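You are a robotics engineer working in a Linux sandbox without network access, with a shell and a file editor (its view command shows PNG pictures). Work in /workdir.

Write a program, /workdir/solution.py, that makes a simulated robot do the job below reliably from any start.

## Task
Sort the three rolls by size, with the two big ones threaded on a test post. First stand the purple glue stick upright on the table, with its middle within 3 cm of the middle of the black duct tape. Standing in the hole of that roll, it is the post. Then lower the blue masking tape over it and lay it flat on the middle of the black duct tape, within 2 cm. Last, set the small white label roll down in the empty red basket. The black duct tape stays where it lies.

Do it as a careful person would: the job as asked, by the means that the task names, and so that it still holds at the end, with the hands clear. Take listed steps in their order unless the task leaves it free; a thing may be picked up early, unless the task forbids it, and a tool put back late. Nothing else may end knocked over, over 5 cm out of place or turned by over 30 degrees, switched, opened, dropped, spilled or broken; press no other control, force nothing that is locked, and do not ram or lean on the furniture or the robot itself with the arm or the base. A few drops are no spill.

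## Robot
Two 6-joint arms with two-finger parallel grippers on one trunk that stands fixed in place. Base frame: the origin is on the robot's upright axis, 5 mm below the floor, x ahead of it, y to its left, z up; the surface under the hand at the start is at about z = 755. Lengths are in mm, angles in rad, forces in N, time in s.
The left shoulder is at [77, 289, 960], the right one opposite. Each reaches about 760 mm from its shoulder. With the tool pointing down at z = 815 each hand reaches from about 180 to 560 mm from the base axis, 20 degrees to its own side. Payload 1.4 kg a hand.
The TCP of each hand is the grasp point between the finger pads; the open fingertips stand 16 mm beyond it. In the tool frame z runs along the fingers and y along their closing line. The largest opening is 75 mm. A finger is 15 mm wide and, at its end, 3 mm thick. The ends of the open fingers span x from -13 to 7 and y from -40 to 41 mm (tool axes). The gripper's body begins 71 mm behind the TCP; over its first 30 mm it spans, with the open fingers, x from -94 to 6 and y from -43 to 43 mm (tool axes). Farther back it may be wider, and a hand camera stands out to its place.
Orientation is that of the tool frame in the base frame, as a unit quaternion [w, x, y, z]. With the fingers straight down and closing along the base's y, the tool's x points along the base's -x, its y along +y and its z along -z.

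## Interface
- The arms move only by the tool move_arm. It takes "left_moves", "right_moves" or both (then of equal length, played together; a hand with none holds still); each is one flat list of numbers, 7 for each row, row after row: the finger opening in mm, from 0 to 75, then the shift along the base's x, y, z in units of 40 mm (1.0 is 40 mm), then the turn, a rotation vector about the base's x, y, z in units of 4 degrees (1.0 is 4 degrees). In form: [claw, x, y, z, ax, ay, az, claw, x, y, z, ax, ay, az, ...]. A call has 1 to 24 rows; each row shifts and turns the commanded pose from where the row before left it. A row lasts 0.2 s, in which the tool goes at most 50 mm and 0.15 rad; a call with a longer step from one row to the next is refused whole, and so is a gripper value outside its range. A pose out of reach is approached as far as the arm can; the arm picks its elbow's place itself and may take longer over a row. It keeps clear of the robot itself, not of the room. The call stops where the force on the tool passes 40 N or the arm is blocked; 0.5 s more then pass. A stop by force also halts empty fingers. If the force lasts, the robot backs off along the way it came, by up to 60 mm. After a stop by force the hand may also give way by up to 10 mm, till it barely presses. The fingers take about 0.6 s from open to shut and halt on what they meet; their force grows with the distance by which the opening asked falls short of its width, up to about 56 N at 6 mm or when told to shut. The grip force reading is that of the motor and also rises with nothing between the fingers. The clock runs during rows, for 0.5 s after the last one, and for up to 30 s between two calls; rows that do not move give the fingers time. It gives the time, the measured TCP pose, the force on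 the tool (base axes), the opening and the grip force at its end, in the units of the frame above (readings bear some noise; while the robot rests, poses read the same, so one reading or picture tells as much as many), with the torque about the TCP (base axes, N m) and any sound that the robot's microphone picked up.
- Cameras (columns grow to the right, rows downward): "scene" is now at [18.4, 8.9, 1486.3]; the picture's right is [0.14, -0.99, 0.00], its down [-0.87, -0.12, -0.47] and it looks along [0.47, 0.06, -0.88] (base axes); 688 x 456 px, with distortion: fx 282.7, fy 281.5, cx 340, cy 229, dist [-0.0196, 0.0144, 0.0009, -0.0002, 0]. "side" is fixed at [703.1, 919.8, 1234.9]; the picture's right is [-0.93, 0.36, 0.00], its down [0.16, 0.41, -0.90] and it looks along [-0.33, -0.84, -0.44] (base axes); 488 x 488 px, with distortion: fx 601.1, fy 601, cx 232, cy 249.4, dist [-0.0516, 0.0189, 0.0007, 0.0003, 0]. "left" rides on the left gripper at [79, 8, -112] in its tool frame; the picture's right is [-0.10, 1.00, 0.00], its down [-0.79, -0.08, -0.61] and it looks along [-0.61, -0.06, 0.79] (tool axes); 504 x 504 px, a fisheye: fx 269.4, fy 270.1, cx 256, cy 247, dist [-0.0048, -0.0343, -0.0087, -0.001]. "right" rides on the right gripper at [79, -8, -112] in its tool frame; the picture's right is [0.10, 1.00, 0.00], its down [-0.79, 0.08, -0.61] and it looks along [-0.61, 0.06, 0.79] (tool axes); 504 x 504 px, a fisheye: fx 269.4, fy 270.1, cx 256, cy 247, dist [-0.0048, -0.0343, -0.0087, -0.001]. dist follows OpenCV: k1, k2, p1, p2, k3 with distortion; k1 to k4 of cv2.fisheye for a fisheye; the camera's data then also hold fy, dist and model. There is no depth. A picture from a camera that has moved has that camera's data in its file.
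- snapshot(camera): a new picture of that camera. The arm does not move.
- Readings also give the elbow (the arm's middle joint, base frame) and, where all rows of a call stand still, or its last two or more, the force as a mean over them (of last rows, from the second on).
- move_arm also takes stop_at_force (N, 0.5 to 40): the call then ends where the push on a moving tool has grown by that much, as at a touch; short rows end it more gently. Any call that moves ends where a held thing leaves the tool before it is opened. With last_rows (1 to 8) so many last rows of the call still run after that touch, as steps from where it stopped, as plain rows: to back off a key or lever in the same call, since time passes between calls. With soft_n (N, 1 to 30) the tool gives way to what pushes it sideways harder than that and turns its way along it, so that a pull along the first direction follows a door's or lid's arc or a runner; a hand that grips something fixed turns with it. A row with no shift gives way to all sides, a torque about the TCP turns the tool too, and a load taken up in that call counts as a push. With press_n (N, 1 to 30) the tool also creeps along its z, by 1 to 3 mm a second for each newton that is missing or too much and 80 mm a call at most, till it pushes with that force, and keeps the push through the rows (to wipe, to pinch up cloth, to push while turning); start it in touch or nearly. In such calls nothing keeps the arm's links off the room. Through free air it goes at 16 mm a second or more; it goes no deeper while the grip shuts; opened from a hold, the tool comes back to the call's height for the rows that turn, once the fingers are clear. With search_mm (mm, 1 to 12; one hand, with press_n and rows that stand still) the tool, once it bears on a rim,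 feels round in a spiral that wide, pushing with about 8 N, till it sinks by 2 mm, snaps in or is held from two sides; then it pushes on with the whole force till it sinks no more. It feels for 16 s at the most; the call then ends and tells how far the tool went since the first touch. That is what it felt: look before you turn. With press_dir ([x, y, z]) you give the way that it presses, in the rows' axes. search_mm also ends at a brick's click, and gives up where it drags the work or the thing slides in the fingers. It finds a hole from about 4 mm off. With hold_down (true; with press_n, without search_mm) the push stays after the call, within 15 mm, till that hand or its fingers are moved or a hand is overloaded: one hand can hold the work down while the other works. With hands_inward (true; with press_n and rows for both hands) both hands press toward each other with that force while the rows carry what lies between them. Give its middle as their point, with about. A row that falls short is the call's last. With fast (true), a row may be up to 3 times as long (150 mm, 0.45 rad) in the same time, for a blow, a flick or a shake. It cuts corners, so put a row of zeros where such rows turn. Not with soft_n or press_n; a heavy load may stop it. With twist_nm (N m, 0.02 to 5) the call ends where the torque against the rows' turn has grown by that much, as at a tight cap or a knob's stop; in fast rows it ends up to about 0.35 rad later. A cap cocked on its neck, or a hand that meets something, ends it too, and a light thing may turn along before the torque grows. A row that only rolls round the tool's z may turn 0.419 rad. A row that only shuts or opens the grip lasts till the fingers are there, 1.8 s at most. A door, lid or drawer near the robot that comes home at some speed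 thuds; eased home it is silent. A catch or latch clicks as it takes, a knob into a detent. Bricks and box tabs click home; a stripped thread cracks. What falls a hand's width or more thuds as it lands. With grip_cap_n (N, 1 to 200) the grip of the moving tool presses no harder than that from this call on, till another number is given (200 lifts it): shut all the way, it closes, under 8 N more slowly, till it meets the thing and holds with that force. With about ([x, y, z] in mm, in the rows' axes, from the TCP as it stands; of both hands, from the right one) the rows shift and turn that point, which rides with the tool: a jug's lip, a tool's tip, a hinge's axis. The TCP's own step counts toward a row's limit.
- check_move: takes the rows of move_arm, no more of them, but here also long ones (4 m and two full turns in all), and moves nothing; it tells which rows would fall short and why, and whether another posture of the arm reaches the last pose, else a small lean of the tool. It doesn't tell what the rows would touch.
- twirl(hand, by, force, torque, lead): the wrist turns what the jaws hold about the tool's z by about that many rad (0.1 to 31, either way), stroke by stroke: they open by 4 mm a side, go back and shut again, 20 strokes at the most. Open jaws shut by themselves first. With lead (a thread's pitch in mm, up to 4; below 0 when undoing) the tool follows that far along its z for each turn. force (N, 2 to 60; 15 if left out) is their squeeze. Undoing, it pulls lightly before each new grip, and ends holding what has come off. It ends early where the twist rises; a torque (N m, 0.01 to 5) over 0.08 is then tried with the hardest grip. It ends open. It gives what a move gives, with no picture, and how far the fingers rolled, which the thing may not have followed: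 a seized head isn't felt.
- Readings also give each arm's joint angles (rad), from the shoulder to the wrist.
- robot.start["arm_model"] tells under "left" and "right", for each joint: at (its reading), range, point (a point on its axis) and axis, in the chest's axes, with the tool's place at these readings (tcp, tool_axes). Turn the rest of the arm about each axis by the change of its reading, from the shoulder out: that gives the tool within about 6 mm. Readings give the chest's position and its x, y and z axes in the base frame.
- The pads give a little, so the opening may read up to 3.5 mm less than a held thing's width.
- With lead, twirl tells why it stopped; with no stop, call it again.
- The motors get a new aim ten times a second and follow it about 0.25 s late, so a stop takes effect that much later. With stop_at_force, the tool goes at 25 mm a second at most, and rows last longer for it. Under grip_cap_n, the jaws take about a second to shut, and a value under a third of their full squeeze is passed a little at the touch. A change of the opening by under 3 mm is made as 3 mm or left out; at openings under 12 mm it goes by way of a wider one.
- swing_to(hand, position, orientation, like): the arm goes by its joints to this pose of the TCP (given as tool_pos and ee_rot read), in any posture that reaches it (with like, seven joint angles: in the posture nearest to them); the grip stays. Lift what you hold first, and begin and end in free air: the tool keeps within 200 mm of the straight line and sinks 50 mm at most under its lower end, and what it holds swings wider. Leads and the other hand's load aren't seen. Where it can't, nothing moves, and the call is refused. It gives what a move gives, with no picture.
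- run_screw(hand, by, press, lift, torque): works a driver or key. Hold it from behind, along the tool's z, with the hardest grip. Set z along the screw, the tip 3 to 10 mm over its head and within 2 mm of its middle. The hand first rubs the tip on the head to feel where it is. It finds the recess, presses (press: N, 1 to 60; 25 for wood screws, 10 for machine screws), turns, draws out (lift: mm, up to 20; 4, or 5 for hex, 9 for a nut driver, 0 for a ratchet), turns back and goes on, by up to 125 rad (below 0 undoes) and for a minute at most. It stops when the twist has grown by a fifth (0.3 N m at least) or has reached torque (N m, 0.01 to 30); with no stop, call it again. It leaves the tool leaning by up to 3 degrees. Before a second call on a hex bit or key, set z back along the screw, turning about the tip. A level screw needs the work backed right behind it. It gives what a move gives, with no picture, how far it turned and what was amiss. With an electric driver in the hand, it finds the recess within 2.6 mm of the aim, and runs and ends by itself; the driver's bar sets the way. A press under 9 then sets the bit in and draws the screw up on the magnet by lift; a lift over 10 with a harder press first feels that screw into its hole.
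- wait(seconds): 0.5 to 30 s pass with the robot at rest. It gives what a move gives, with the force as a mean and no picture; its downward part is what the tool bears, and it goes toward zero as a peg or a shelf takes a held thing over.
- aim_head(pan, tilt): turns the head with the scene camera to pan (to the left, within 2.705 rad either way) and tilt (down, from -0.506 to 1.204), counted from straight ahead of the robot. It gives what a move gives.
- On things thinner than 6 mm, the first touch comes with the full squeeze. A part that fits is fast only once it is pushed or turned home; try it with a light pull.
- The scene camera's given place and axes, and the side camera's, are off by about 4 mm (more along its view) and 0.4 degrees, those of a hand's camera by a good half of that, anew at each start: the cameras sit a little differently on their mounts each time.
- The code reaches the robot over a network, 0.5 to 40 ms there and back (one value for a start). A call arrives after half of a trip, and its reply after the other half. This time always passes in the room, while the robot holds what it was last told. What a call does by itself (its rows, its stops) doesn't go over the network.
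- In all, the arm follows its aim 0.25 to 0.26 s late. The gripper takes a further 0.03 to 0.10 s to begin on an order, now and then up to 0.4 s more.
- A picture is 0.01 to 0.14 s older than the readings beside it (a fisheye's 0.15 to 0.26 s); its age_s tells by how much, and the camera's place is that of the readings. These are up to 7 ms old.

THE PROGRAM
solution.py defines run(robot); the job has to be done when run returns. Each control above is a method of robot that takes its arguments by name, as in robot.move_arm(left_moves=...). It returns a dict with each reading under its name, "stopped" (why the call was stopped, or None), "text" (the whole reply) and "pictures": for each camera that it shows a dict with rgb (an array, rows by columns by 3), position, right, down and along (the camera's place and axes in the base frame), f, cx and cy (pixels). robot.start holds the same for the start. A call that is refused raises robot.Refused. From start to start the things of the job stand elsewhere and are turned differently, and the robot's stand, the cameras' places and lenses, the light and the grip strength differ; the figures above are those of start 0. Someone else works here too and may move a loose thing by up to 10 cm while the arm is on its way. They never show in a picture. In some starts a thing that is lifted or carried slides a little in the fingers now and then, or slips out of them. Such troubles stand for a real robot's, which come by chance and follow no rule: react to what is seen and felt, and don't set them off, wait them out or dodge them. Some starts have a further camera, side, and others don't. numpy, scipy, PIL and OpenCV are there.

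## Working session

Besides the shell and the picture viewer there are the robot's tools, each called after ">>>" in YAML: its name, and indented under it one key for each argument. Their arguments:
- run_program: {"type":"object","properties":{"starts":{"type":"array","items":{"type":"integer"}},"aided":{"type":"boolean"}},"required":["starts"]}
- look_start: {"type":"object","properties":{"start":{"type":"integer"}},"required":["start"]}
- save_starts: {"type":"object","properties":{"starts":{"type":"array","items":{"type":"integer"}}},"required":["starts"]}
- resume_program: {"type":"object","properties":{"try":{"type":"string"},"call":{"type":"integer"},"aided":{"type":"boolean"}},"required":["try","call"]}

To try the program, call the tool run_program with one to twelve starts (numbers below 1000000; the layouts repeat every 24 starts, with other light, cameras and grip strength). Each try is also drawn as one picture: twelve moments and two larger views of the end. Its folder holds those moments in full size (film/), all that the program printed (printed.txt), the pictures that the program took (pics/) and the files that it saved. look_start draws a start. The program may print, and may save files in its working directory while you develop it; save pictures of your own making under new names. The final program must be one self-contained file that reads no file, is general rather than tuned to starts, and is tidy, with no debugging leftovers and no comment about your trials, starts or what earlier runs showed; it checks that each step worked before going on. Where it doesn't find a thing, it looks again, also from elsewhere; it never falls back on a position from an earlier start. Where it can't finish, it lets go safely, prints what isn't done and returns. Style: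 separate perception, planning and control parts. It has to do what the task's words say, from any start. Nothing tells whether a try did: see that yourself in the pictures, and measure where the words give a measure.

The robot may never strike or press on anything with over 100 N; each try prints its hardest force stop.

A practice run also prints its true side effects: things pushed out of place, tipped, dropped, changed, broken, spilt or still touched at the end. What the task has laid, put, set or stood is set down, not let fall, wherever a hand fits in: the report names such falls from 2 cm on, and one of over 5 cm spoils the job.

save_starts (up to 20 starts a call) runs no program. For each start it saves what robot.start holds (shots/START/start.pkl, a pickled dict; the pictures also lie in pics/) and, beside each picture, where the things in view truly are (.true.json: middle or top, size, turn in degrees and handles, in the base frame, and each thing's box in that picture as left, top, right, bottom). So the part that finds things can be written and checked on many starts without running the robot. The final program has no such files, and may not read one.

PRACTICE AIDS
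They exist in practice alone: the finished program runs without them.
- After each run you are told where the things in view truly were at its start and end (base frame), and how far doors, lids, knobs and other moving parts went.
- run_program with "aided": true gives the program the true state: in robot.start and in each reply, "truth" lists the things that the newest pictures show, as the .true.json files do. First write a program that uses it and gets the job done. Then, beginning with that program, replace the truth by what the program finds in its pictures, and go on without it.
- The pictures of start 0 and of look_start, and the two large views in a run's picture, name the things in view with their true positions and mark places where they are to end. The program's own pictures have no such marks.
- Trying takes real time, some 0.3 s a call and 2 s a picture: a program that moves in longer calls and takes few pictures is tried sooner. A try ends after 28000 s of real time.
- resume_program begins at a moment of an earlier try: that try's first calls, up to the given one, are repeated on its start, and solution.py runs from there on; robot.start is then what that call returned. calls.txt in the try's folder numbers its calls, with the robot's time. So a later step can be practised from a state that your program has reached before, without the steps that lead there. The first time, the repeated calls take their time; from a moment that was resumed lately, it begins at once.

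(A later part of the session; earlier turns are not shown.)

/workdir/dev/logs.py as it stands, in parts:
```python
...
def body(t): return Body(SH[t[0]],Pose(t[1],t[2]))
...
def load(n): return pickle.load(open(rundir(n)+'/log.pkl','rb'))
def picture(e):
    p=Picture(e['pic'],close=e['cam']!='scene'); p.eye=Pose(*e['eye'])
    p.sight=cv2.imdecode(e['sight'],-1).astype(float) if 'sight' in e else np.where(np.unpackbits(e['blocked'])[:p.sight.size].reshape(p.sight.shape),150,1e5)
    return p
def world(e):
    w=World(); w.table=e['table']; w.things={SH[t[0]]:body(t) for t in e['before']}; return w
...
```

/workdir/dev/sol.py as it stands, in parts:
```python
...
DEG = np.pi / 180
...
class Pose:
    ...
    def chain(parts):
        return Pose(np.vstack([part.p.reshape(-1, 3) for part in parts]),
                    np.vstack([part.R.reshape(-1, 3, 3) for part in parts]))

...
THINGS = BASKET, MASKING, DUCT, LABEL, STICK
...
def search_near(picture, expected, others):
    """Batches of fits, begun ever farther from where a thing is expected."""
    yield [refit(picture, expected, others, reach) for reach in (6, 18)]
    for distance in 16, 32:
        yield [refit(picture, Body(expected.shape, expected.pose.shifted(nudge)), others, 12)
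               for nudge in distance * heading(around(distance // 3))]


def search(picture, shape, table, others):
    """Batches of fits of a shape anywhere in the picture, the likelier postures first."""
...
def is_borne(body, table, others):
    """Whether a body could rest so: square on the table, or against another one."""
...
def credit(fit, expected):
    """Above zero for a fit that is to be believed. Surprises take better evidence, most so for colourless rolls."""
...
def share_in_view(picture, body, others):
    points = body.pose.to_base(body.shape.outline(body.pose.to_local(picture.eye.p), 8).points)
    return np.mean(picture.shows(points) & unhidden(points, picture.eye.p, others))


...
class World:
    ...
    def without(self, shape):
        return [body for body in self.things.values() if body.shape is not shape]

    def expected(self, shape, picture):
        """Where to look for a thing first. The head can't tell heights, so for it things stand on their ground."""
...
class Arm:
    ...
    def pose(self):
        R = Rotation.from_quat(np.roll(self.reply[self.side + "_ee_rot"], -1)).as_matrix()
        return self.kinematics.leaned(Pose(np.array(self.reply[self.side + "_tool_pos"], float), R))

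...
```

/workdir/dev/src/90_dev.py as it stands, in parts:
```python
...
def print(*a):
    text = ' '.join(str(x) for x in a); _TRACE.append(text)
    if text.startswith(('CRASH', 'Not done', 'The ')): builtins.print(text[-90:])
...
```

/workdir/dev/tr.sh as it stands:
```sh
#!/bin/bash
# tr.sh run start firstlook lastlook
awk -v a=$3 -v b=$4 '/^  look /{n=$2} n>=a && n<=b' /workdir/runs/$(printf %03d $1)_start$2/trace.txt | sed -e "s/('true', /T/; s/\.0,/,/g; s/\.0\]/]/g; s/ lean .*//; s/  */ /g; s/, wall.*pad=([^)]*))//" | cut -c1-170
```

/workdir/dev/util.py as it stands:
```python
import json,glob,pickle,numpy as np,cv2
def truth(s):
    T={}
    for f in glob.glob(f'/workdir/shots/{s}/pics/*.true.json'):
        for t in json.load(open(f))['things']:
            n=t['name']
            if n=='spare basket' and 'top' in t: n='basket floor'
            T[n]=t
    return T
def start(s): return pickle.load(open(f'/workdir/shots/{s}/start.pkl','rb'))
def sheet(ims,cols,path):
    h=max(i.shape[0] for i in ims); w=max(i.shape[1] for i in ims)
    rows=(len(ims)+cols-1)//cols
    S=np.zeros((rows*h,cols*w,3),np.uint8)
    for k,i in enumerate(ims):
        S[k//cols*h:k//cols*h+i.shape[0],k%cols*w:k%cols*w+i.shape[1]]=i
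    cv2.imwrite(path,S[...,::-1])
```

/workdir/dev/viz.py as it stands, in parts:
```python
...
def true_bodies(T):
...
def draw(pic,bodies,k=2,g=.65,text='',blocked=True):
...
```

View /workdir/dev/a.png

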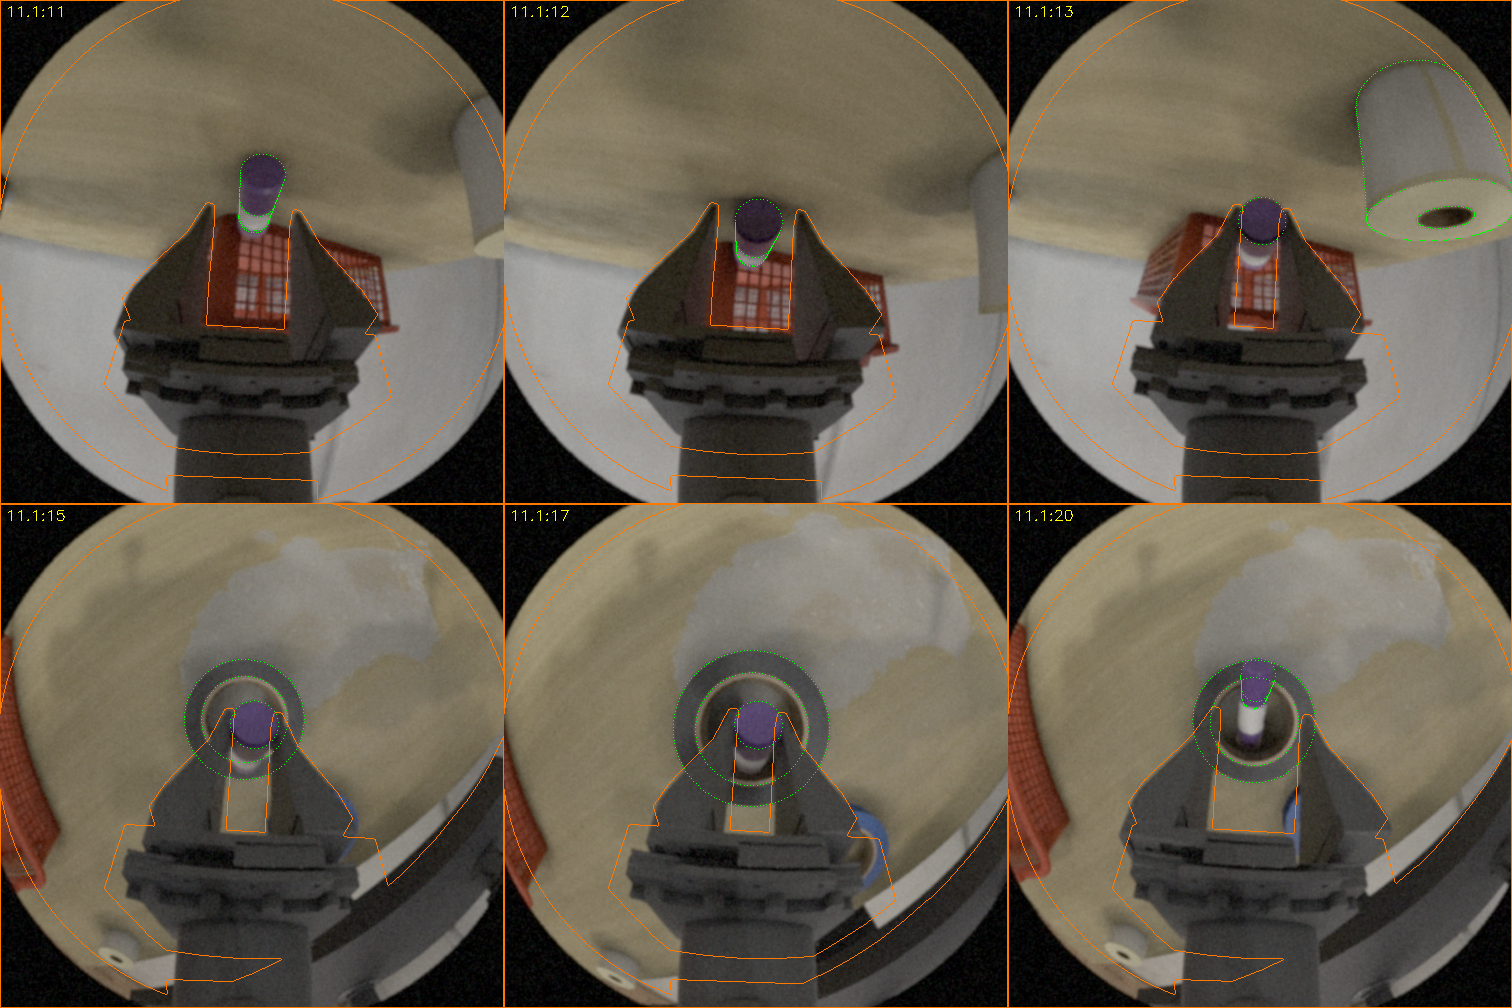

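>>> run_program:
  starts: [2,3,4,5,6,7,8,9,10,11]
  aided: true

```text
start 2: the program ran to its end; ended at 204 s after 168 calls; force stops 0; side effects: none; picture: runs/012_start2/film.png
truly, at the start (base frame, mm): glue stick middle [539.0, -71.0, 785.0], turned -93.0 degrees; sorting table top [604.0, -29.0, 743.0], turned -93.0 degrees; masking tape middle [311.0, -148.0, 756.0], turned 34.0 degrees; duct tape middle [577.0, -203.0, 767.0], turned -93.0 degrees; spare label roll middle [317.0, 210.0, 771.0], turned -137.0 degrees; spare basket top [709.0, 188.0, 747.0], turned -72.0 degrees; glue stick cap middle [539.0, -71.0, 823.0], turned -93.0 degrees; left drawer of the table middle [446.0, 280.0, 648.0], slid to 0.0 (shut 0.0, open 310.0); right drawer of the table middle [414.0, -319.0, 648.0], slid to 0.0 (shut 0.0, open 310.0); spare basket middle [709.0, 188.0, 803.0], turned -72.0 degrees
truly, at the end (base frame, mm): glue stick middle [568.0, -240.0, 785.0], turned 136.0 degrees; sorting table top [604.0, -29.0, 743.0], turned -93.0 degrees; masking tape middle [564.0, -238.0, 804.0], turned -41.0 degrees; duct tape middle [565.0, -241.0, 767.0], turned -94.0 degrees; spare label roll middle [623.0, 261.0, 775.0], turned -108.0 degrees; spare basket top [709.0, 188.0, 747.0], turned -72.0 degrees; right drawer of the table middle [414.0, -319.0, 648.0], slid to 0.0 (shut 0.0, open 310.0); glue stick cap middle [568.0, -240.0, 823.0], turned 136.0 degrees; left drawer of the table middle [446.0, 280.0, 648.0], slid to 0.0 (shut 0.0, open 310.0)
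truly, parts that move: left drawer of the table slides from 0 (shut) to 310 (open) mm: 0 at the start, 0 to 0 on the way, 0 at the end; right drawer of the table slides from 0 (shut) to 310 (open) mm: 0 at the start, 0 to 0 on the way, 0 at the end
The job is done.

start 3: the program ran to its end; ended at 215 s after 167 calls; force stops 0; side effects: none; picture: runs/012_start3/film.png
truly, at the start (base frame, mm): glue stick middle [445.0, -18.0, 788.0], turned -91.0 degrees; sorting table top [506.0, -96.0, 746.0], turned -91.0 degrees; masking tape middle [285.0, -22.0, 759.0], turned -49.0 degrees; duct tape middle [515.0, -124.0, 770.0], turned -91.0 degrees; spare label roll middle [260.0, 229.0, 774.0], turned -127.0 degrees; spare basket top [652.0, 259.0, 750.0], turned 113.0 degrees; glue stick cap middle [445.0, -18.0, 826.0], turned -91.0 degrees; spare basket middle [652.0, 259.0, 806.0], turned 113.0 degrees
truly, at the end (base frame, mm): glue stick middle [528.0, -120.0, 788.0], turned 137.0 degrees; sorting table top [506.0, -96.0, 746.0], turned -91.0 degrees; masking tape middle [519.0, -121.0, 807.0], turned -153.0 degrees; duct tape middle [515.0, -124.0, 770.0], turned -91.0 degrees; spare label roll middle [692.0, 333.0, 778.0], turned -125.0 degrees; spare basket top [652.0, 259.0, 750.0], turned 113.0 degrees
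The job is done.

start 4: the program ran to its end; ended at 208 s after 163 calls; force stops 0; side effects: none; picture: runs/012_start4/film.png
truly, at the start (base frame, mm): glue stick middle [433.0, -185.0, 801.0], turned -95.0 degrees; sorting table top [501.0, -125.0, 759.0], turned -95.0 degrees; masking tape middle [239.0, -283.0, 771.0], turned 81.0 degrees; duct tape middle [373.0, -272.0, 783.0], turned -95.0 degrees; spare label roll middle [276.0, 109.0, 787.0], turned -83.0 degrees; spare basket top [556.0, 162.0, 763.0], turned -10.0 degrees; glue stick cap middle [433.0, -185.0, 839.0], turned -95.0 degrees; spare basket middle [556.0, 162.0, 819.0], turned -10.0 degrees
truly, at the end (base frame, mm): glue stick middle [373.0, -275.0, 801.0], turned -37.0 degrees; sorting table top [501.0, -125.0, 759.0], turned -95.0 degrees; masking tape middle [371.0, -270.0, 819.0], turned 97.0 degrees; duct tape middle [373.0, -273.0, 783.0], turned -95.0 degrees; spare label roll middle [612.0, 150.0, 791.0], turned -20.0 degrees; spare basket top [556.0, 162.0, 763.0], turned -10.0 degrees; glue stick cap middle [373.0, -275.0, 839.0], turned -37.0 degrees
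The job is done.

start 5: the program ran to its end; ended at 261 s after 202 calls; force stops 0; side effects: none; picture: runs/012_start5/film.png
truly, at the start (base frame, mm): glue stick middle [445.0, -187.0, 796.0], turned -96.0 degrees; sorting table top [513.0, -140.0, 754.0], turned -96.0 degrees; masking tape middle [219.0, -251.0, 766.0], turned -163.0 degrees; duct tape middle [477.0, -272.0, 778.0], turned -96.0 degrees; spare label roll middle [252.0, -26.0, 782.0], turned -59.0 degrees; glue stick cap middle [445.0, -187.0, 834.0], turned -96.0 degrees; spare basket middle [599.0, 113.0, 814.0], turned -68.0 degrees
truly, at the end (base frame, mm): glue stick middle [480.0, -273.0, 796.0], turned 130.0 degrees; sorting table top [513.0, -140.0, 754.0], turned -96.0 degrees; masking tape middle [478.0, -271.0, 814.0], turned -55.0 degrees; duct tape middle [477.0, -272.0, 778.0], turned -96.0 degrees; spare label roll middle [606.0, 113.0, 786.0], turned 6.0 degrees; spare basket top [599.0, 113.0, 758.0], turned -68.0 degrees; glue stick cap middle [480.0, -273.0, 834.0], turned 130.0 degrees
The job is done.

start 6: the program ran to its end; ended at 145 s after 129 calls; force stops 0; side effects: none; picture: runs/012_start6/film.png
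truly, at the start (base frame, mm): glue stick middle [483.0, -135.0, 784.0], turned -96.0 degrees; sorting table top [550.0, -99.0, 742.0], turned -96.0 degrees; masking tape middle [269.0, -106.0, 754.0], turned -124.0 degrees; duct tape middle [565.0, -244.0, 765.0], turned -96.0 degrees; spare label roll middle [374.0, 167.0, 769.0], turned 107.0 degrees; glue stick cap middle [483.0, -135.0, 822.0], turned -96.0 degrees; left drawer of the table middle [406.0, 217.0, 647.0], slid to 0.0 (shut 0.0, open 310.0)
truly, at the end (base frame, mm): glue stick middle [571.0, -243.0, 784.0], turned -123.0 degrees; sorting table top [550.0, -99.0, 742.0], turned -96.0 degrees; masking tape middle [570.0, -244.0, 802.0], turned 117.0 degrees; duct tape middle [565.0, -244.0, 765.0], turned -96.0 degrees; spare label roll middle [630.0, 173.0, 773.0], turned 123.0 degrees; spare basket top [689.0, 67.0, 745.0], turned -95.0 degrees; glue stick cap middle [571.0, -243.0, 822.0], turned -123.0 degrees
truly, parts that move: left drawer of the table slides from 0 (shut) to 310 (open) mm: 0 at the start, 0 to 0 on the way, 0 at the end
The job is done.

start 7: the program ran to its end; ended at 77 s after 47 calls; force stops 0; side effects: glue stick tipped; glue stick was dropped, not set down; picture: runs/012_start7/film.png
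truly, at the start (base frame, mm): glue stick middle [592.0, -20.0, 791.0], turned -87.0 degrees; sorting table top [522.0, -44.0, 749.0], turned -87.0 degrees; masking tape middle [306.0, 55.0, 762.0], turned -172.0 degrees; duct tape middle [435.0, -125.0, 773.0], turned -87.0 degrees; spare label roll middle [423.0, 276.0, 777.0], turned 171.0 degrees; spare basket top [683.0, 304.0, 753.0], turned 93.0 degrees; glue stick cap middle [592.0, -20.0, 829.0], turned -87.0 degrees; spare basket middle [683.0, 304.0, 809.0], turned 93.0 degrees
truly, at the end (base frame, mm): glue stick middle [558.0, 9.0, 762.0], turned -41.0 degrees; sorting table top [522.0, -44.0, 749.0], turned -87.0 degrees; masking tape middle [306.0, 55.0, 762.0], turned -172.0 degrees; duct tape middle [435.0, -125.0, 773.0], turned -87.0 degrees; spare label roll middle [423.0, 276.0, 777.0], turned 171.0 degrees; spare basket top [683.0, 304.0, 753.0], turned 93.0 degrees
ck in the duct tape; lay the masking tape over the post; set the label roll in the basket.

start 8: the program ran to its end; ended at 68 s after 47 calls; force stops 0; side effects: glue stick tipped; glue stick was dropped, not set down; picture: runs/012_start8/film.png
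truly, at the start (base frame, mm): glue stick middle [563.0, -94.0, 786.0], turned -93.0 degrees; sorting table top [619.0, -202.0, 744.0], turned -93.0 degrees; masking tape middle [392.0, -33.0, 757.0], turned 88.0 degrees; duct tape middle [413.0, -258.0, 768.0], turned -93.0 degrees; spare label roll middle [292.0, 97.0, 772.0], turned 147.0 degrees; spare basket top [645.0, 262.0, 748.0], turned -28.0 degrees; glue stick cap middle [563.0, -94.0, 824.0], turned -93.0 degrees; left drawer of the table middle [462.0, 108.0, 649.0], slid to 0.0 (shut 0.0, open 310.0); right drawer of the table middle [427.0, -491.0, 649.0], slid to 0.0 (shut 0.0, open 310.0)
truly, at the end (base frame, mm): glue stick middle [438.0, -178.0, 757.0], turned 98.0 degrees; sorting table top [619.0, -202.0, 744.0], turned -93.0 degrees; masking tape middle [392.0, -33.0, 757.0], turned 88.0 degrees; duct tape middle [413.0, -258.0, 768.0], turned -93.0 degrees; spare label roll middle [292.0, 97.0, 772.0], turned 147.0 degrees; spare basket top [645.0, 262.0, 748.0], turned -28.0 degrees; glue stick cap middle [400.0, -184.0, 757.0], turned 98.0 degrees; right drawer of the table middle [427.0, -491.0, 649.0], slid to 0.0 (shut 0.0, open 310.0)
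truly, parts that move: left drawer of the table slides from 0 (shut) to 310 (open) mm: 0 at the start, 0 to 0 on the way, 0 at the end; right drawer of the table slides from 0 (shut) to 310 (open) mm: 0 at the start, 0 to 0 on the way, 0 at the end
ck in the duct tape; lay the masking tape over the post; set the label roll in the basket.

start 9: the program ran to its end; ended at 231 s after 163 calls; force stops 0; side effects: none; picture: runs/012_start9/film.png
truly, at the start (base frame, mm): glue stick middle [448.0, -177.0, 790.0], turned -96.0 degrees; sorting table top [516.0, -123.0, 748.0], turned -96.0 degrees; masking tape middle [267.0, -146.0, 760.0], turned 97.0 degrees; duct tape middle [508.0, -295.0, 772.0], turned -96.0 degrees; spare label roll middle [260.0, 111.0, 776.0], turned 34.0 degrees; spare basket top [563.0, 162.0, 752.0], turned -72.0 degrees; glue stick cap middle [448.0, -177.0, 828.0], turned -96.0 degrees; spare basket middle [563.0, 162.0, 808.0], turned -72.0 degrees
truly, at the end (base frame, mm): glue stick middle [513.0, -297.0, 790.0], turned 88.0 degrees; sorting table top [516.0, -123.0, 748.0], turned -96.0 degrees; masking tape middle [513.0, -294.0, 808.0], turned -43.0 degrees; duct tape middle [507.0, -295.0, 772.0], turned -96.0 degrees; spare label roll middle [260.0, 111.0, 776.0], turned 34.0 degrees; spare basket top [572.0, 174.0, 752.0], turned -70.0 degrees; glue stick cap middle [513.0, -297.0, 828.0], turned 88.0 degrees; spare basket middle [572.0, 174.0, 808.0], turned -70.0 degrees
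Not done: set the label roll in the basket.

start 10: the program ran to its end; ended at 168 s after 139 calls; force stops 0; side effects: none; picture: runs/012_start10/film.png
truly, at the start (base frame, mm): glue stick middle [466.0, 42.0, 783.0], turned -95.0 degrees; sorting table top [513.0, -145.0, 741.0], turned -95.0 degrees; masking tape middle [259.0, 77.0, 753.0], turned -136.0 degrees; duct tape middle [329.0, -172.0, 765.0], turned -95.0 degrees; spare label roll middle [309.0, 360.0, 769.0], turned 67.0 degrees; spare basket top [592.0, 416.0, 745.0], turned 179.0 degrees; glue stick cap middle [466.0, 42.0, 821.0], turned -95.0 degrees; spare basket middle [592.0, 416.0, 801.0], turned 179.0 degrees
truly, at the end (base frame, mm): glue stick middle [331.0, -177.0, 783.0], turned 62.0 degrees; sorting table top [513.0, -145.0, 741.0], turned -95.0 degrees; masking tape middle [333.0, -173.0, 801.0], turned -91.0 degrees; duct tape middle [329.0, -172.0, 765.0], turned -95.0 degrees; spare label roll middle [602.0, 417.0, 773.0], turned 24.0 degrees; spare basket top [592.0, 416.0, 745.0], turned 179.0 degrees; glue stick cap middle [331.0, -177.0, 821.0], turned 62.0 degrees; spare basket middle [592.0, 416.0, 801.0], turned 179.0 degrees
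The job is done.

start 11: the program ran to its end; ended at 143 s after 122 calls; force stops 0; side effects: glue stick was dropped, not set down; picture: runs/012_start11/film.png
truly, at the start (base frame, mm): glue stick middle [516.0, -135.0, 794.0], turned -93.0 degrees; sorting table top [501.0, -154.0, 752.0], turned -93.0 degrees; masking tape middle [314.0, -115.0, 764.0], turned 39.0 degrees; duct tape middle [592.0, -310.0, 776.0], turned -93.0 degrees; spare label roll middle [299.0, 157.0, 780.0], turned 112.0 degrees; spare basket top [580.0, 161.0, 756.0], turned 168.0 degrees; glue stick cap middle [516.0, -135.0, 832.0], turned -93.0 degrees; spare basket middle [580.0, 161.0, 812.0], turned 168.0 degrees
truly, at the end (base frame, mm): glue stick middle [592.0, -309.0, 794.0], turned -109.0 degrees; sorting table top [501.0, -154.0, 752.0], turned -93.0 degrees; masking tape middle [592.0, -307.0, 812.0], turned -8.0 degrees; duct tape middle [592.0, -310.0, 776.0], turned -93.0 degrees; spare label roll middle [631.0, 149.0, 784.0], turned 177.0 degrees; spare basket top [580.0, 161.0, 756.0], turned 168.0 degrees; glue stick cap middle [592.0, -309.0, 832.0], turned -109.0 degrees
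The job is done.
```

```bash
cd /workdir/dev && python3 sumr.py 12 | cut -c1-520; cat held.py viz.py
```

```text
12.2 | glue@0:r,p20l70o60 G aside DROP 8 13@5 <glue stick slipped out of fingers.@5> SEEK glue@7 | glue@8:r,p-50l85o46 G slid(17.4,20.0) R SEEK glue@20 | glue@21:r,p65l85o46 G NOFIT R | mask@30:r,p20l18o46 G R | labe@39:l,p28l34o75 gone:labe@40l <label roll is not where it was.@40> | labe@41:l,p36l44o75 G NOFIT R <The job is done.> <calls 168 looks 52 cpu 12>
12.3 | glue@0:r,p20l70o60 G DROP 9 11@4 <glue stick slipped out of fingers.@4> SEEK glue@6 | glue@7:r,p65l85o46 G NOFIT R | mask@17:r,p10l18o46 G R | labe@26:l,p44l34o75 gone:labe@27l <label roll is not where it was.@27> | labe@28:l,p-35l30o75 G <there is no room or reach for left hand.@34> aside R SEEK labe@39 | labe@40:l,p44l34o75 G R <The job is done.> <calls 167 looks 51 cpu 11>
12.4 | glue@0:r,p10l70o60 G DROP 3 10@4 <glue stick slipped out of fingers.@4> SEEK glue@6 | glue@7:r,p-90l48o46 G aside R SEEK glue@17 | glue@18:l,p65l85o46 G R | mask@27:r,p0l18o46 G R | labe@35:l,p44l44o75 G R <The job is done.> <calls 163 looks 48 cpu 11>
12.5 | glue@0:r,p10l70o60 G DROP 1 12@4 <glue stick slipped out of fingers.@4> SEEK glue@6 | glue@7:r,p-65l85o46 G <duct tape is not where it was.@12> slid(26.8,38.3) <duct tape is not where it was.@14> aside R gone:glue@18r SEEK glue@19 | glue@20:r,p65l48o46 G aside R SEEK glue@28 | glue@29:r,p65l85o46 G R | mask@39:r,p0l18o46 G R | labe@49:l,p36l34o75 G R <The job is done.> <calls 202 looks 62 cpu 14>
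12.6 | glue@0:r,p20l70o60 G DROP 10 1@5 <glue stick slipped out of fingers.@5> SEEK glue@7 | glue@8:r,p30l70o60 G R | mask@16:r,p20l18o46 G R | labe@25:l,p36l44o75 G NOFIT R <The job is done.> <calls 129 looks 37 cpu 7>
12.7 | glue@0:r,p40l70o60 G DROP 9 13@6 <glue stick slipped out of fingers.@6> SEEK glue@8 <no hand can take glue stick.@9> SEEK glue@10 <no hand can take glue stick.@11> SEEK glue@12 <no hand can take glue stick.@13> SEEK glue@14 <no hand can take glue stick.@15> SEEK glue@16 <no hand can take glue stick.@17> <Not done: stand the glue stick in the duct tape; lay the masking tape > <calls 47 looks 20 cpu 5>
12.8 | glue@0:r,p30l70o60 G DROP 6 13@5 <glue stick slipped out of fingers.@5> SEEK glue@7 <no hand can take glue stick.@8> SEEK glue@9 <no hand can take glue stick.@10> SEEK glue@11 <no hand can take glue stick.@12> SEEK glue@13 <no hand can take glue stick.@14> SEEK glue@15 <no hand can take glue stick.@16> <Not done: stand the glue stick in the duct tape; lay the masking tape > <calls 47 looks 19 cpu 4>
12.9 | glue@0:r,p10l70o60 G DROP 8 11@4 <glue stick slipped out of fingers.@4> SEEK glue@6 | glue@7:r,p65l85o46 G <glue stick slipped out of fingers.@11> SEEK glue@13 | glue@14:r,p40l70o60 <right arm was stopped: stopped in row 4 (right hand): the@16> SEEK glue@17 | glue@18:r,p50l68o46 G slid(1.4,9.1) R | mask@27:r,p10l18o46 G <masking tape slipped out of fingers.@30> SEEK mask@31 | mask@32:r,p10l18o46 G R | labe@40:l,p36l34o75 gone:labe@41l <label roll is not where it was.@41> | labe@42:l,p36l34o75 gone:labe@43l <
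12.10 | glue@0:r,p20l70o60 G DROP 9 16@5 <glue stick slipped out of fingers.@5> SEEK glue@7 | glue@8:l,p65l85o46 G R | mask@17:l,p20l18o46 G R | labe@28:l,p44l34o75 gone:labe@29l <label roll is not where it was.@29> | labe@30:l,p28l34o75 G R <The job is done.> <calls 139 looks 43 cpu 9>
12.11 | glue@0:r,p30l70o60 G DROP 13 1@5 <glue stick slipped out of fingers.@5> SEEK glue@7 | glue@8:r,p20l70o60 G R | mask@17:r,p20l18o46 G R | labe@25:l,p44l34o75 G R <The job is done.> <calls 122 looks 36 cpu 7>
from logs import *
ims=[]
for a in sys.argv[1:]:
    a=a.split(':'); L=load(a[0])
    for i in ([int(x) for x in a[1].split(',')] if len(a)>1 else range(len(L))):
        e=L[i]
        if not e.get('heldin'): continue
        ld,tp,tR=e['heldin']; tool=Pose(tp,tR); p=picture(e); ld=body(ld)
        if len(a)>2: ld=body(L[int(a[2])]['heldin'][0])
        f=fit_held(p,ld,tool,world(e).without(ld.shape))
        if f: b=f.body.carried(tool.inverse()); print(a[0],i,ld.shape.name,b.pose.p,b.pose.axis/DEG,'q%.2f s%.2f'%(f.quality,f.share))
        else: print(a[0],i,'nofit')
        ims.append(crop(p,[f.body] if f else [],ld.carried(tool).pose.p,150,text='%s:%d'%(a[0],i)))
sheet(ims[:16],min(4,len(ims)),'a.png')
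from sol import *
from util import *
np.set_printoptions(precision=1,suppress=True,linewidth=200)
NAMES={'glue stick':STICK,'masking tape':MASKING,'duct tape':DUCT,'spare label roll':LABEL}
def true_bodies(T):
    if isinstance(T,list): T={t['name']:t for t in T if 'centre' in t}
    out={}
    for n,sh in NAMES.items():
        if n not in T: continue
        c=np.array(T[n]['centre']); ax=UP
        if T[n]['tilt']==0: c[2]=(c[2]+sum(T[n]['foot_top_z']))/3
        if sh is STICK:
            if 'glue stick cap' in T and T[n]['tilt']>0: ax=unit(np.array(T['glue stick cap']['centre'])-c)
            c=c+6.5*ax
        out[sh]=Body(sh,Pose.along(c,ax))
    return out
def draw(pic,bodies,k=2,g=.65,text='',blocked=True):
    im=cv2.resize((255*(pic.rgb.clip(0,255)/255.)**g).astype(np.uint8),None,fx=k,fy=k,interpolation=cv2.INTER_CUBIC)
    if blocked:
        cs,_=cv2.findContours(cv2.resize((pic.sight<5e4).astype(np.uint8),None,fx=k,fy=k,interpolation=0),cv2.RETR_LIST,cv2.CHAIN_APPROX_NONE); cv2.drawContours(im,cs,-1,(255,120,0),1)
    for b in bodies:
        o=b.shape.outline(b.pose.to_local(pic.eye.p),3/pic.scale(b.pose.p))
        for u in pic.project(b.pose.to_base(o.points)):
            u=(u+.5)*k-.5; cv2.circle(im,(int(round(u[0])),int(round(u[1]))),0 if k<3 else 1,(0,255,0),-1)
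    cv2.putText(im,text,(5,16),0,.5,(255,255,0),1)
    return im
```

```bash
cd /workdir/dev && for s in 11 6; do echo == $s; ./tr.sh 12 $s 5 16 | grep "glue s\|DROP\|RELE" | sed 's/ax.*q/q/' | cut -c1-90; done; echo == 9;  ./tr.sh 12 9 40 47 | grep "look\|label\|basket" | sed 's/ax.*q/q/' | cut -c1-100;  ./tr.sh 12 9 0 40 | grep "basket \[.*T" | sed 's/ax.*q/q/' | cut -c1-100; ./tr.sh 12 9 11 17 | grep -v "maskin\|label \|basket" | cut -c1-190;  python3 logs.py 12.9:41 12.9:43 12.9:11 12.9:14 12.9:15 12.9:16
```

```text
== 11
 glue s [506.7 -132.2 827] q0.66 s1.00 held T[508, -137, 814], 2)
PLACE ('right', 'stand the glue stick in the duct tape', 24.1, 21.7)
DROP 13 14
Setback: the glue stick slipped out of the fingers.
 glue s [597.4 -308.4 804.5] q0.77 s0.96 T[592, -306, 794], 0)
 glue s [597.5 -308.2 804.5] q0.80 s0.92 T[592, -306, 794], 0)
SEEK glue stick
 glue s [596.9 -305.6 801.4] q0.86 s0.95 T[592, -306, 794], 0)
 glue s [590.2 -303.8 803] q0.86 s1.00 T[592, -306, 794], 0)
 glue s [595.0 -303.7 803.6] q0.77 s1.00 T[592, -306, 794], 0)
 glue s [594.2 -303.5 801.6] q0.78 s1.00 T[592, -306, 794], 0)
 glue s [591.4 -303.6 801.3] q0.72 s0.94 T[592, -306, 794], 0)
 glue s [583.5 -301.8 829.5] q0.56 s1.00 held T[586, -304, 815], 2)
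PLACE ('right', 'stand the glue stick in the duct tape', 24.1, 20.2)
 glue s [592.2 -308.0 883.1] q0.68 s1.00 held T[593, -307, 869], 3)
 glue s [592.4 -309.8 808.3] q0.51 s0.98 held T[594, -309, 795], 3)
RELEASE right
 glue s [592.1 -309.5 806.3] q0.88 s1.00 T[592, -309, 794], 0)
== 6
 glue s [479.8 -143.5 813.6] q0.67 s1.00 held T[478, -138, 809], 2)
PLACE ('right', 'stand the glue stick in the duct tape', 24, 24.6)
DROP 10 12
Setback: the glue stick slipped out of the fingers.
 glue s [585.2 -231.5 785.4] q0.84 s0.94 T[579, -235, 784], 0)
 glue s [585.1 -231.7 785.4] q0.77 s0.96 T[579, -235, 784], 0)
SEEK glue stick
 glue s [583.2 -233.9 782.7] q0.89 s1.00 T[579, -235, 784], 0)
 glue s [581.6 -237.6 781.9] q0.86 s1.00 T[579, -235, 784], 0)
 glue s [582.0 -238.0 781.7] q0.85 s1.00 T[579, -235, 784], 0)
 glue s [579.7 -239.6 784] q0.69 s0.99 T[579, -235, 784], 0)
 glue s [574.0 -239.2 807.2] q0.58 s1.00 held T[573, -234, 806], 2)
PLACE ('right', 'stand the glue stick in the duct tape', 23.7, 24.5)
 glue s [570.1 -247.7 861.8] q0.62 s1.00 held T[569, -243, 861], 0)
 glue s [567.8 -247.8 796.8] q0.63 s0.96 held T[567, -244, 796], 1)
RELEASE right
 glue s [573.8 -247.6 782.3] q0.86 s1.00 T[571, -243, 784], 0)
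 glue s [578.8 -241.3 782.9] q0.85 s0.95 T[571, -243, 784], 0)
== 9
 look 40 call 132 scene table 749.8 0.1s UNSEEN ['duct tape']
 basket [575.3 174.2 805.7] q0.81 s1.00 T[572, 174, 808], 0)
 label [263.4 114.4 777.7] q0.83 s1.00 T[260, 111, 776], 0)
PICK left label p36 l34 o75
 look 41 call 135 left table 749.8 0.3s GONE ['label roll'] UNSEEN ['label roll']
Setback: the label roll is not where it was.
 look 42 call 138 scene table 749.8 0.1s UNSEEN ['duct tape']
 basket [575.2 174.3 805.7] q0.81 s1.00 T[572, 174, 808], 0)
 label [263.4 114.4 777.7] q0.81 s1.00 T[260, 111, 776], 0)
PICK left label p36 l34 o75
 look 43 call 141 left table 749.8 0.2s GONE ['label roll'] UNSEEN ['label roll']
Setback: the label roll is not where it was.
 look 44 call 144 scene table 749.8 0.1s UNSEEN ['duct tape']
 basket [575.3 174.2 805.7] q0.81 s1.00 
 label [263.4 114.4 777.6] q0.81 s1.00 T[260, 111, 776], 0)
PICK left label p36 l34 o75
 look 45 call 147 left table 749.8 0.2s GONE ['label roll'] UNSEEN ['label roll']
Setback: the label roll is not where it was.
 look 46 call 150 scene table 749.8 0.1s UNSEEN ['duct tape']
 basket [575.3 174.2 805.7] q0.81 s1.00 T[572, 174, 808], 0)
 label [263.4 114.4 777.7] q0.81 s1.00 T[260, 111, 776], 0)
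PICK left label p36 l34 o75
 look 47 call 153 left table 749.8 0.2s GONE ['label roll'] UNSEEN ['label roll']
Setback: the label roll is not where it was.
 basket [562.5 163.6 810] q0.85 s1.00 T[563, 162, 808], 0)
 basket [566.9 162.4 804.6] q0.83 s1.00 T[563, 162, 808], 0)
 basket [566.9 162.4 804.6] q0.83 s1.00 T[563, 162, 808], 0)
 basket [566.5 162.1 805.2] q0.83 s1.00 T[563, 162, 808], 0)
 basket [566.5 162.1 805.2] q0.83 s1.00 T[563, 162, 808], 0)
 basket [574.3 174.6 806.9] q0.83 s1.00 T[572, 174, 808], 0)
 basket [576.6 175.4 803.5] q0.83 s1.00 T[572, 174, 808], 0)
 basket [576.0 174.6 804.6] q0.82 s1.00 T[572, 174, 808], 0)
 basket [575.3 174.2 805.7] q0.81 s1.00 T[572, 174, 808], 0)
 look 11 call 34 right table 746.7 0.0s 
 duct t [508.0 -295.7 772.5] ax [-0.2 -0] q0.99 s0.90 T[507, -295, 772], 0)
 glue s [518.9 -296.6 811.9] ax [42.9 3.5] q0.76 s1.00 held T[511, -297, 809], 49)
PLACE ('right', 'stand the glue stick in the duct tape', 23.9, 22.8)
 r line_up call 35 to [501.1 -296.0 910.7] by [-41.8 -0.7 68.9] err [42.3 0.0 17.9] [-1.0 16.1 0.5] F [0.2, 0.7, 0.6] w 0.6
Setback: the glue stick slipped out of the fingers.
 r survey call 36 to [250.0 -450.0 990] by [-293.4 -154.0 61.4] err [0.9 2.3 -2.4] [0.3 -0.3 1.4] F [2.6, -0.3, -0.4] w 0.6
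 look 12 call 37 scene table 748.6 1.0s 
 glue s [501.9 -233.8 801] ax [-24.5 51.8] q0.95 s1.00 T[498, -243, 808], 90)
 duct t [508.7 -290.0 772.3] ax [-0.1 0] q0.96 s0.91 T[507, -295, 772], 0)
 look 13 call 38 scene table 748.6 0.1s 
 glue s [502.0 -233.8 800.8] ax [-24.4 51.8] q0.95 s1.00 T[498, -243, 808], 90)
 duct t [508.7 -290.0 772.3] ax [-0.1 0] q0.96 s0.91 T[507, -295, 772], 0)
SEEK glue stick
 r seek call 39 to [502.0 -233.8 918.6] by [251.1 213.9 -69] err [-4.9 -1.5 4.8] [0.5 0.5 -0.4] F [-0.5, 0, 0.7] w 75.0
 look 14 call 40 right table 748.6 0.1s 
 glue s [498.2 -234.2 805.5] ax [-25.3 51.4] q0.99 s1.00 T[498, -243, 808], 90)
 duct t [511.7 -293.0 770.9] ax [-0.3 -0.2] q0.94 s0.88 T[507, -295, 772], 0)
PICK right glue p40 l70 o60
 r line_up call 41 to [487.8 -214.0 884.5] by [-9.3 21.3 -38.9] err [4.2 -0.4 0.9] [2.7 -1.4 1] F [-1.9, -3.2, 1.1] w 60.1
 r settle call 42 to [487.8 -214.0 884.5] by [-4.2 0.4 -0.9] err [-0.9 -0.3 -2.2] [-0.1 0.4 0.5] F [-1.1, -0.1, 0.9] w 60.1
 look 15 call 43 right table 747.0 0.1s 
 glue s [496.6 -232.6 806.6] ax [-26.7 50.7] q0.89 s1.00 T[498, -243, 808], 90)
 duct t [509.1 -290.3 774.8] ax [2.0 0.4] q0.98 s0.88 T[507, -295, 772], 0)
 r settle call 44 to [487.8 -212.2 847.9] by [0.9 2.1 -34.4] err [1.0 0.9 3.3] [-0.4 -0.3 -0.2] F [0.4, -0.1, 0.8] w 60.1
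 r settle call 45 to [488.1 -211.9 848.9] by [-0.7 -0.6 -2.3] err [0.4 0.4 -0.5] [-0.3 -0.3 0] F [0.3, 0.5, 1.1] w 60.1
 look 16 call 46 right table 752.2 0.1s 
 glue s [498.2 -232.8 806.2] ax [-25.8 51.1] q0.87 s1.00 T[498, -243, 808], 90)
 duct t [511.9 -289.2 775] ax [0.6 0] q0.97 s0.88 T[507, -295, 772], 0)
 r settle call 47 to [488.3 -212.4 809.9] by [-0.2 -0.9 -38.5] err [9.9 7.6 18.1] [2.5 -2.9 0.4] F [-4.8, -5.3, 7.1] w 60.1
 r settle call 48 to [491.3 -210.1 815.3] by [-6.9 -5.3 -12.7] err [10.3 6.3 12.1] [2.4 -3.1 0.1] F [-2.8, -3.4, 10.2] w 60.1
 r settle call 49 to [492.3 -209.8 815.2] by [-9.3 -6.0 -12.2] err [12.6 7.9 14.1] [2.9 -3.9 -0.4] F [0.8, -0.6, -0.3] w 60.1
Setback: the right arm was stopped: stopped in row 4 (right hand): the arm was blocked (forearm on something outside); the commanded pose is now the measured one.
 r rise call 50 to [504.9 -201.9 883.4] by [0.0 0.0 54.1] err [-4.0 -2.6 -9.3] [-1.2 1.7 0.2] F [-0.9, -0.9, -1.5] w 60.1
 r survey call 51 to [250.0 -450.0 990] by [-250.9 -245.5 115.9] err [4.0 -0.2 6.7] [0.6 -2.2 1.7] F [2, -1.5, -0.2] w 60.1
 look 17 call 52 scene table 751.4 0.1s 
 glue s [501.0 -231.5 805.9] ax [-17.7 54.5] q0.95 s1.00 T[500, -242, 808], 90)
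 duct t [507.0 -289.0 774.9] ax [-0.1 -0] q0.95 s0.91 T[507, -295, 772], 0)
SEEK glue stick
 r seek call 53 to [501.0 -231.5 921.4] by [247.0 218.7 -75.3] err [-5.0 0.2 3.7] [1.4 0.5 -0.4] F [-6.4, -0.9, -0.8] w 75.0
```

View /workdir/dev/a.png

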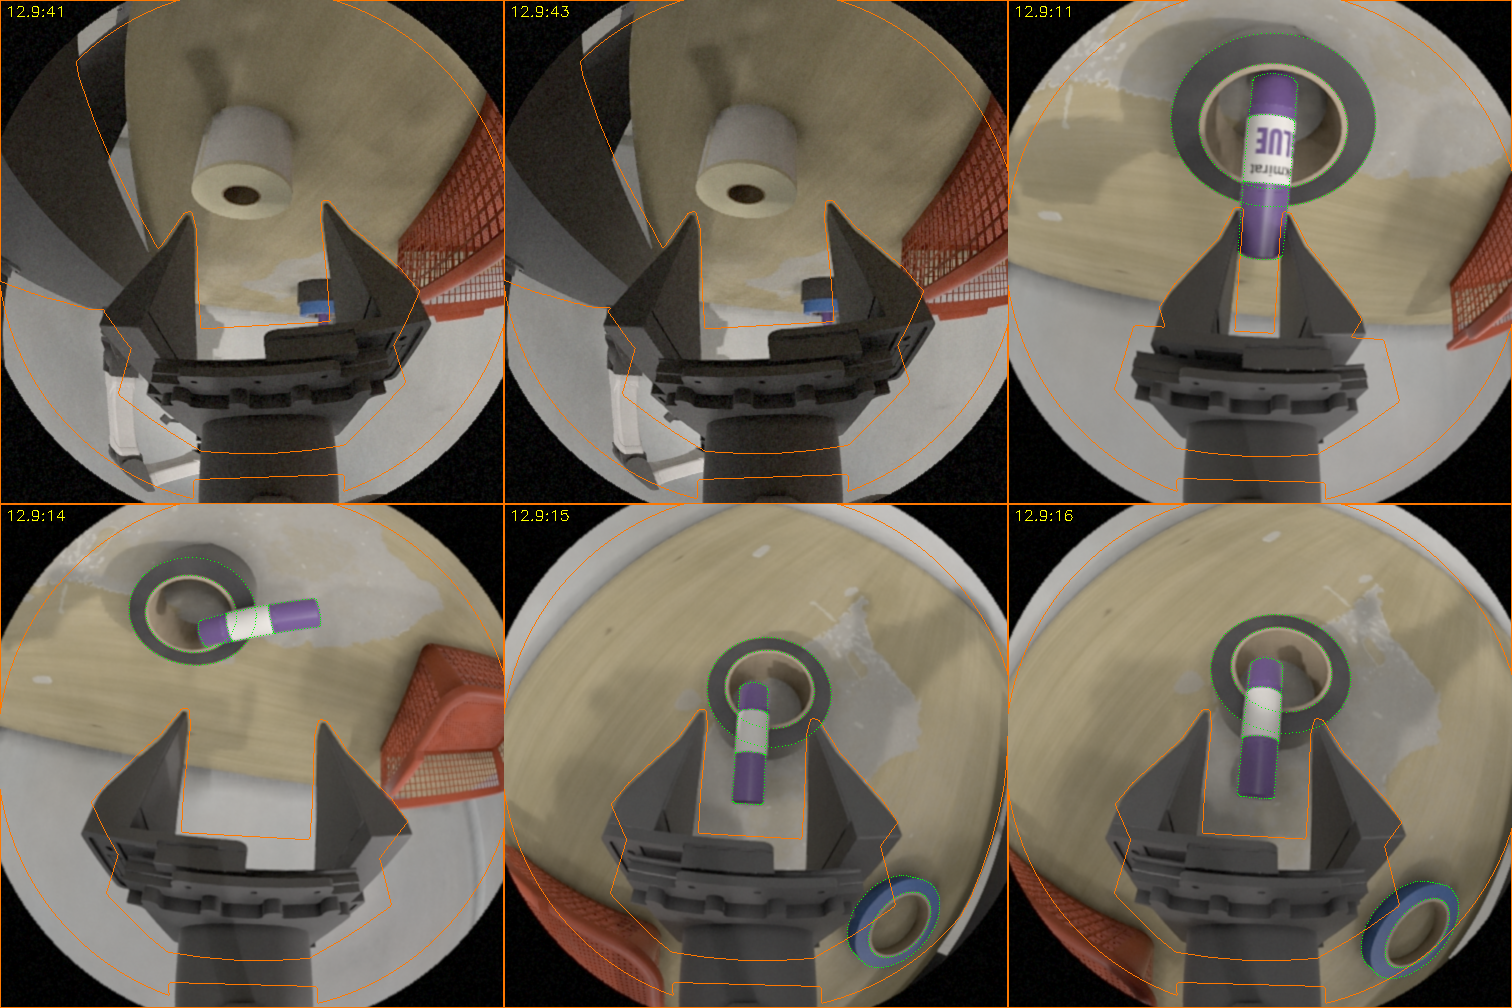

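```bash
cd /workdir/dev && cat > t9.py <<'E'
from logs import *
for a in sys.argv[1:]:
    r,i,n=a.split(':'); e=load(r)[int(i)]; p=picture(e); w=world(e); sh=[s for s in THINGS if s.name.startswith(n)][0]; ex=w.expected(sh,p); O=w.without(sh)+[body(t) for t in e['held']]
    print(a,'expected',ex and ex.pose.p,'share %.2f'%share_in_view(p,ex,O) if ex else '','true',true_bodies(e['truth'] or []).get(sh) and true_bodies(e['truth'])[sh].pose.p)
    for b in chain(search_near(p,ex,O) if ex else [],search(p,sh,w.table,O)):
        print('   ',*['%s t%.0f q%.2f s%.2f c%.2f b%d |'%(f.body.pose.p.round(),f.body.pose.tilt/DEG,f.quality,f.share,credit(f,ex),is_borne(f.body,w.table,O)) for f in sorted(b,key=lambda f:-f.merit)[:2]])
E
python3 t9.py 12.9:41:lab 12.5:12:duct; ./tr.sh 12 2 4 5 | cut -c1-130; grep -h "lean" ../runs/012_start2/trace.txt | sed -n '1p;7p' | sed 's/.*lean//'; python3 - <<'E'
from logs import *
ims=[]
for r,i in (('12.5',12),('12.7',9),('12.8',8)):
    e=load(r)[i]; ims.append(draw(picture(e),[body(t) for t in e['fits']+e['held']],1,text=r))
sheet(ims,3,'a.png')
E
```

```text
12.9:41:lab expected [263.4 114.4 777.7] share 1.00 true [260. 111. 776.]
    [263.  92. 764.] t4 q0.20 s1.00 c-0.25 b1 | [266. 102. 771.] t3 q0.18 s1.00 c-0.27 b1 |
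    [264.  90. 768.] t3 q0.20 s1.00 c-0.25 b1 | [271. 140. 783.] t2 q0.20 s1.00 c-0.25 b1 |
    [268.  67. 776.] t8 q0.46 s1.00 c-0.19 b1 | [265.  67. 776.] t6 q0.43 s1.00 c-0.22 b1 |
    [265. -32. 766.] t1 q0.23 s1.00 c-0.42 b1 | [273. -58. 778.] t1 q0.20 s1.00 c-0.45 b1 |
    [276. -49. 784.] t61 q0.25 s1.00 c-0.50 b0 | [271. -33. 785.] t89 q0.19 s1.00 c-0.56 b1 |
12.5:12:duct expected [ 481.5 -267.8  772.8] share 0.00 true [ 477. -272.  778.]
    [ 482. -268.  773.] t0 q0.00 s0.00 c-1.05 b1 | [ 482. -268.  773.] t0 q0.00 s0.00 c-1.05 b1 |
    [ 468. -277.  773.] t0 q0.50 s0.01 c-0.52 b1 | [ 483. -289.  772.] t0 q0.00 s0.01 c-1.02 b1 |
    [ 489. -301.  772.] t0 q0.33 s0.03 c-0.64 b1 | [ 472. -298.  773.] t0 q0.00 s0.02 c-1.00 b1 |
    [ 234. -255.  765.] t2 q0.35 s1.00 c-0.30 b1 | [ 152. -279.  783.] t2 q0.39 s0.23 c-0.79 b1 |
 look 4 call 14 right table 740.7 0.1s 
 glue s [541.7 -74.9 789.1] ax [-0.4 -0.4] q0.78 s1.00 T[539, -71, 785], 0)
 duct t [586.9 -205.2 764.3] ax [0.1 0.1] q0.98 s0.75 T[577, -203, 767], 0)
GRIP right
 r new call 16 to [539.6 -78.0 848.7] by [0.0 0.0 38.5] err [-4.3 -2.0 -17.3] [-0.7 1.7 0.1] F [0, 0.2, -1.1] w 24.1
 in hand [3.9 -0.0 17.1] [-18.2 -0.2 -54.3] change 4.2 mm 1.3 deg
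 look 5 call 17 right table 740.4 0.0s 
 duct t [588.0 -203.6 766.6] ax [-0.2 -0.4] q0.98 s0.88 T[577, -203, 767], 0)
 glue s [536.6 -79.4 814.1] ax [1.1 -0.3] q0.65 s1.00 held T[534, -76, 806], 2)
PLACE ('right', 'set the glue stick on a free place', 24.1, 21.5)
DROP 8 13
 r line_up call 20 to [399.6 70.5 869] by [-135.7 150.5 37.6] err [43.2 -28.3 36.7] [0.6 -0.5 -3.6] F [3.5, 2.6, -0.1] w 0.0
Setback: the glue stick slipped out of the fingers.
 r survey call 21 to [250.0 -450.0 990] by [-192.8 -492.2 84.3] err [1.1 0.3 6.4] [-1.0 -0.3 -0.3] F [2.8, -1.1, 1.9] w 0.0
 [0.0 0.0]
 [-0.3 -1.9]
```

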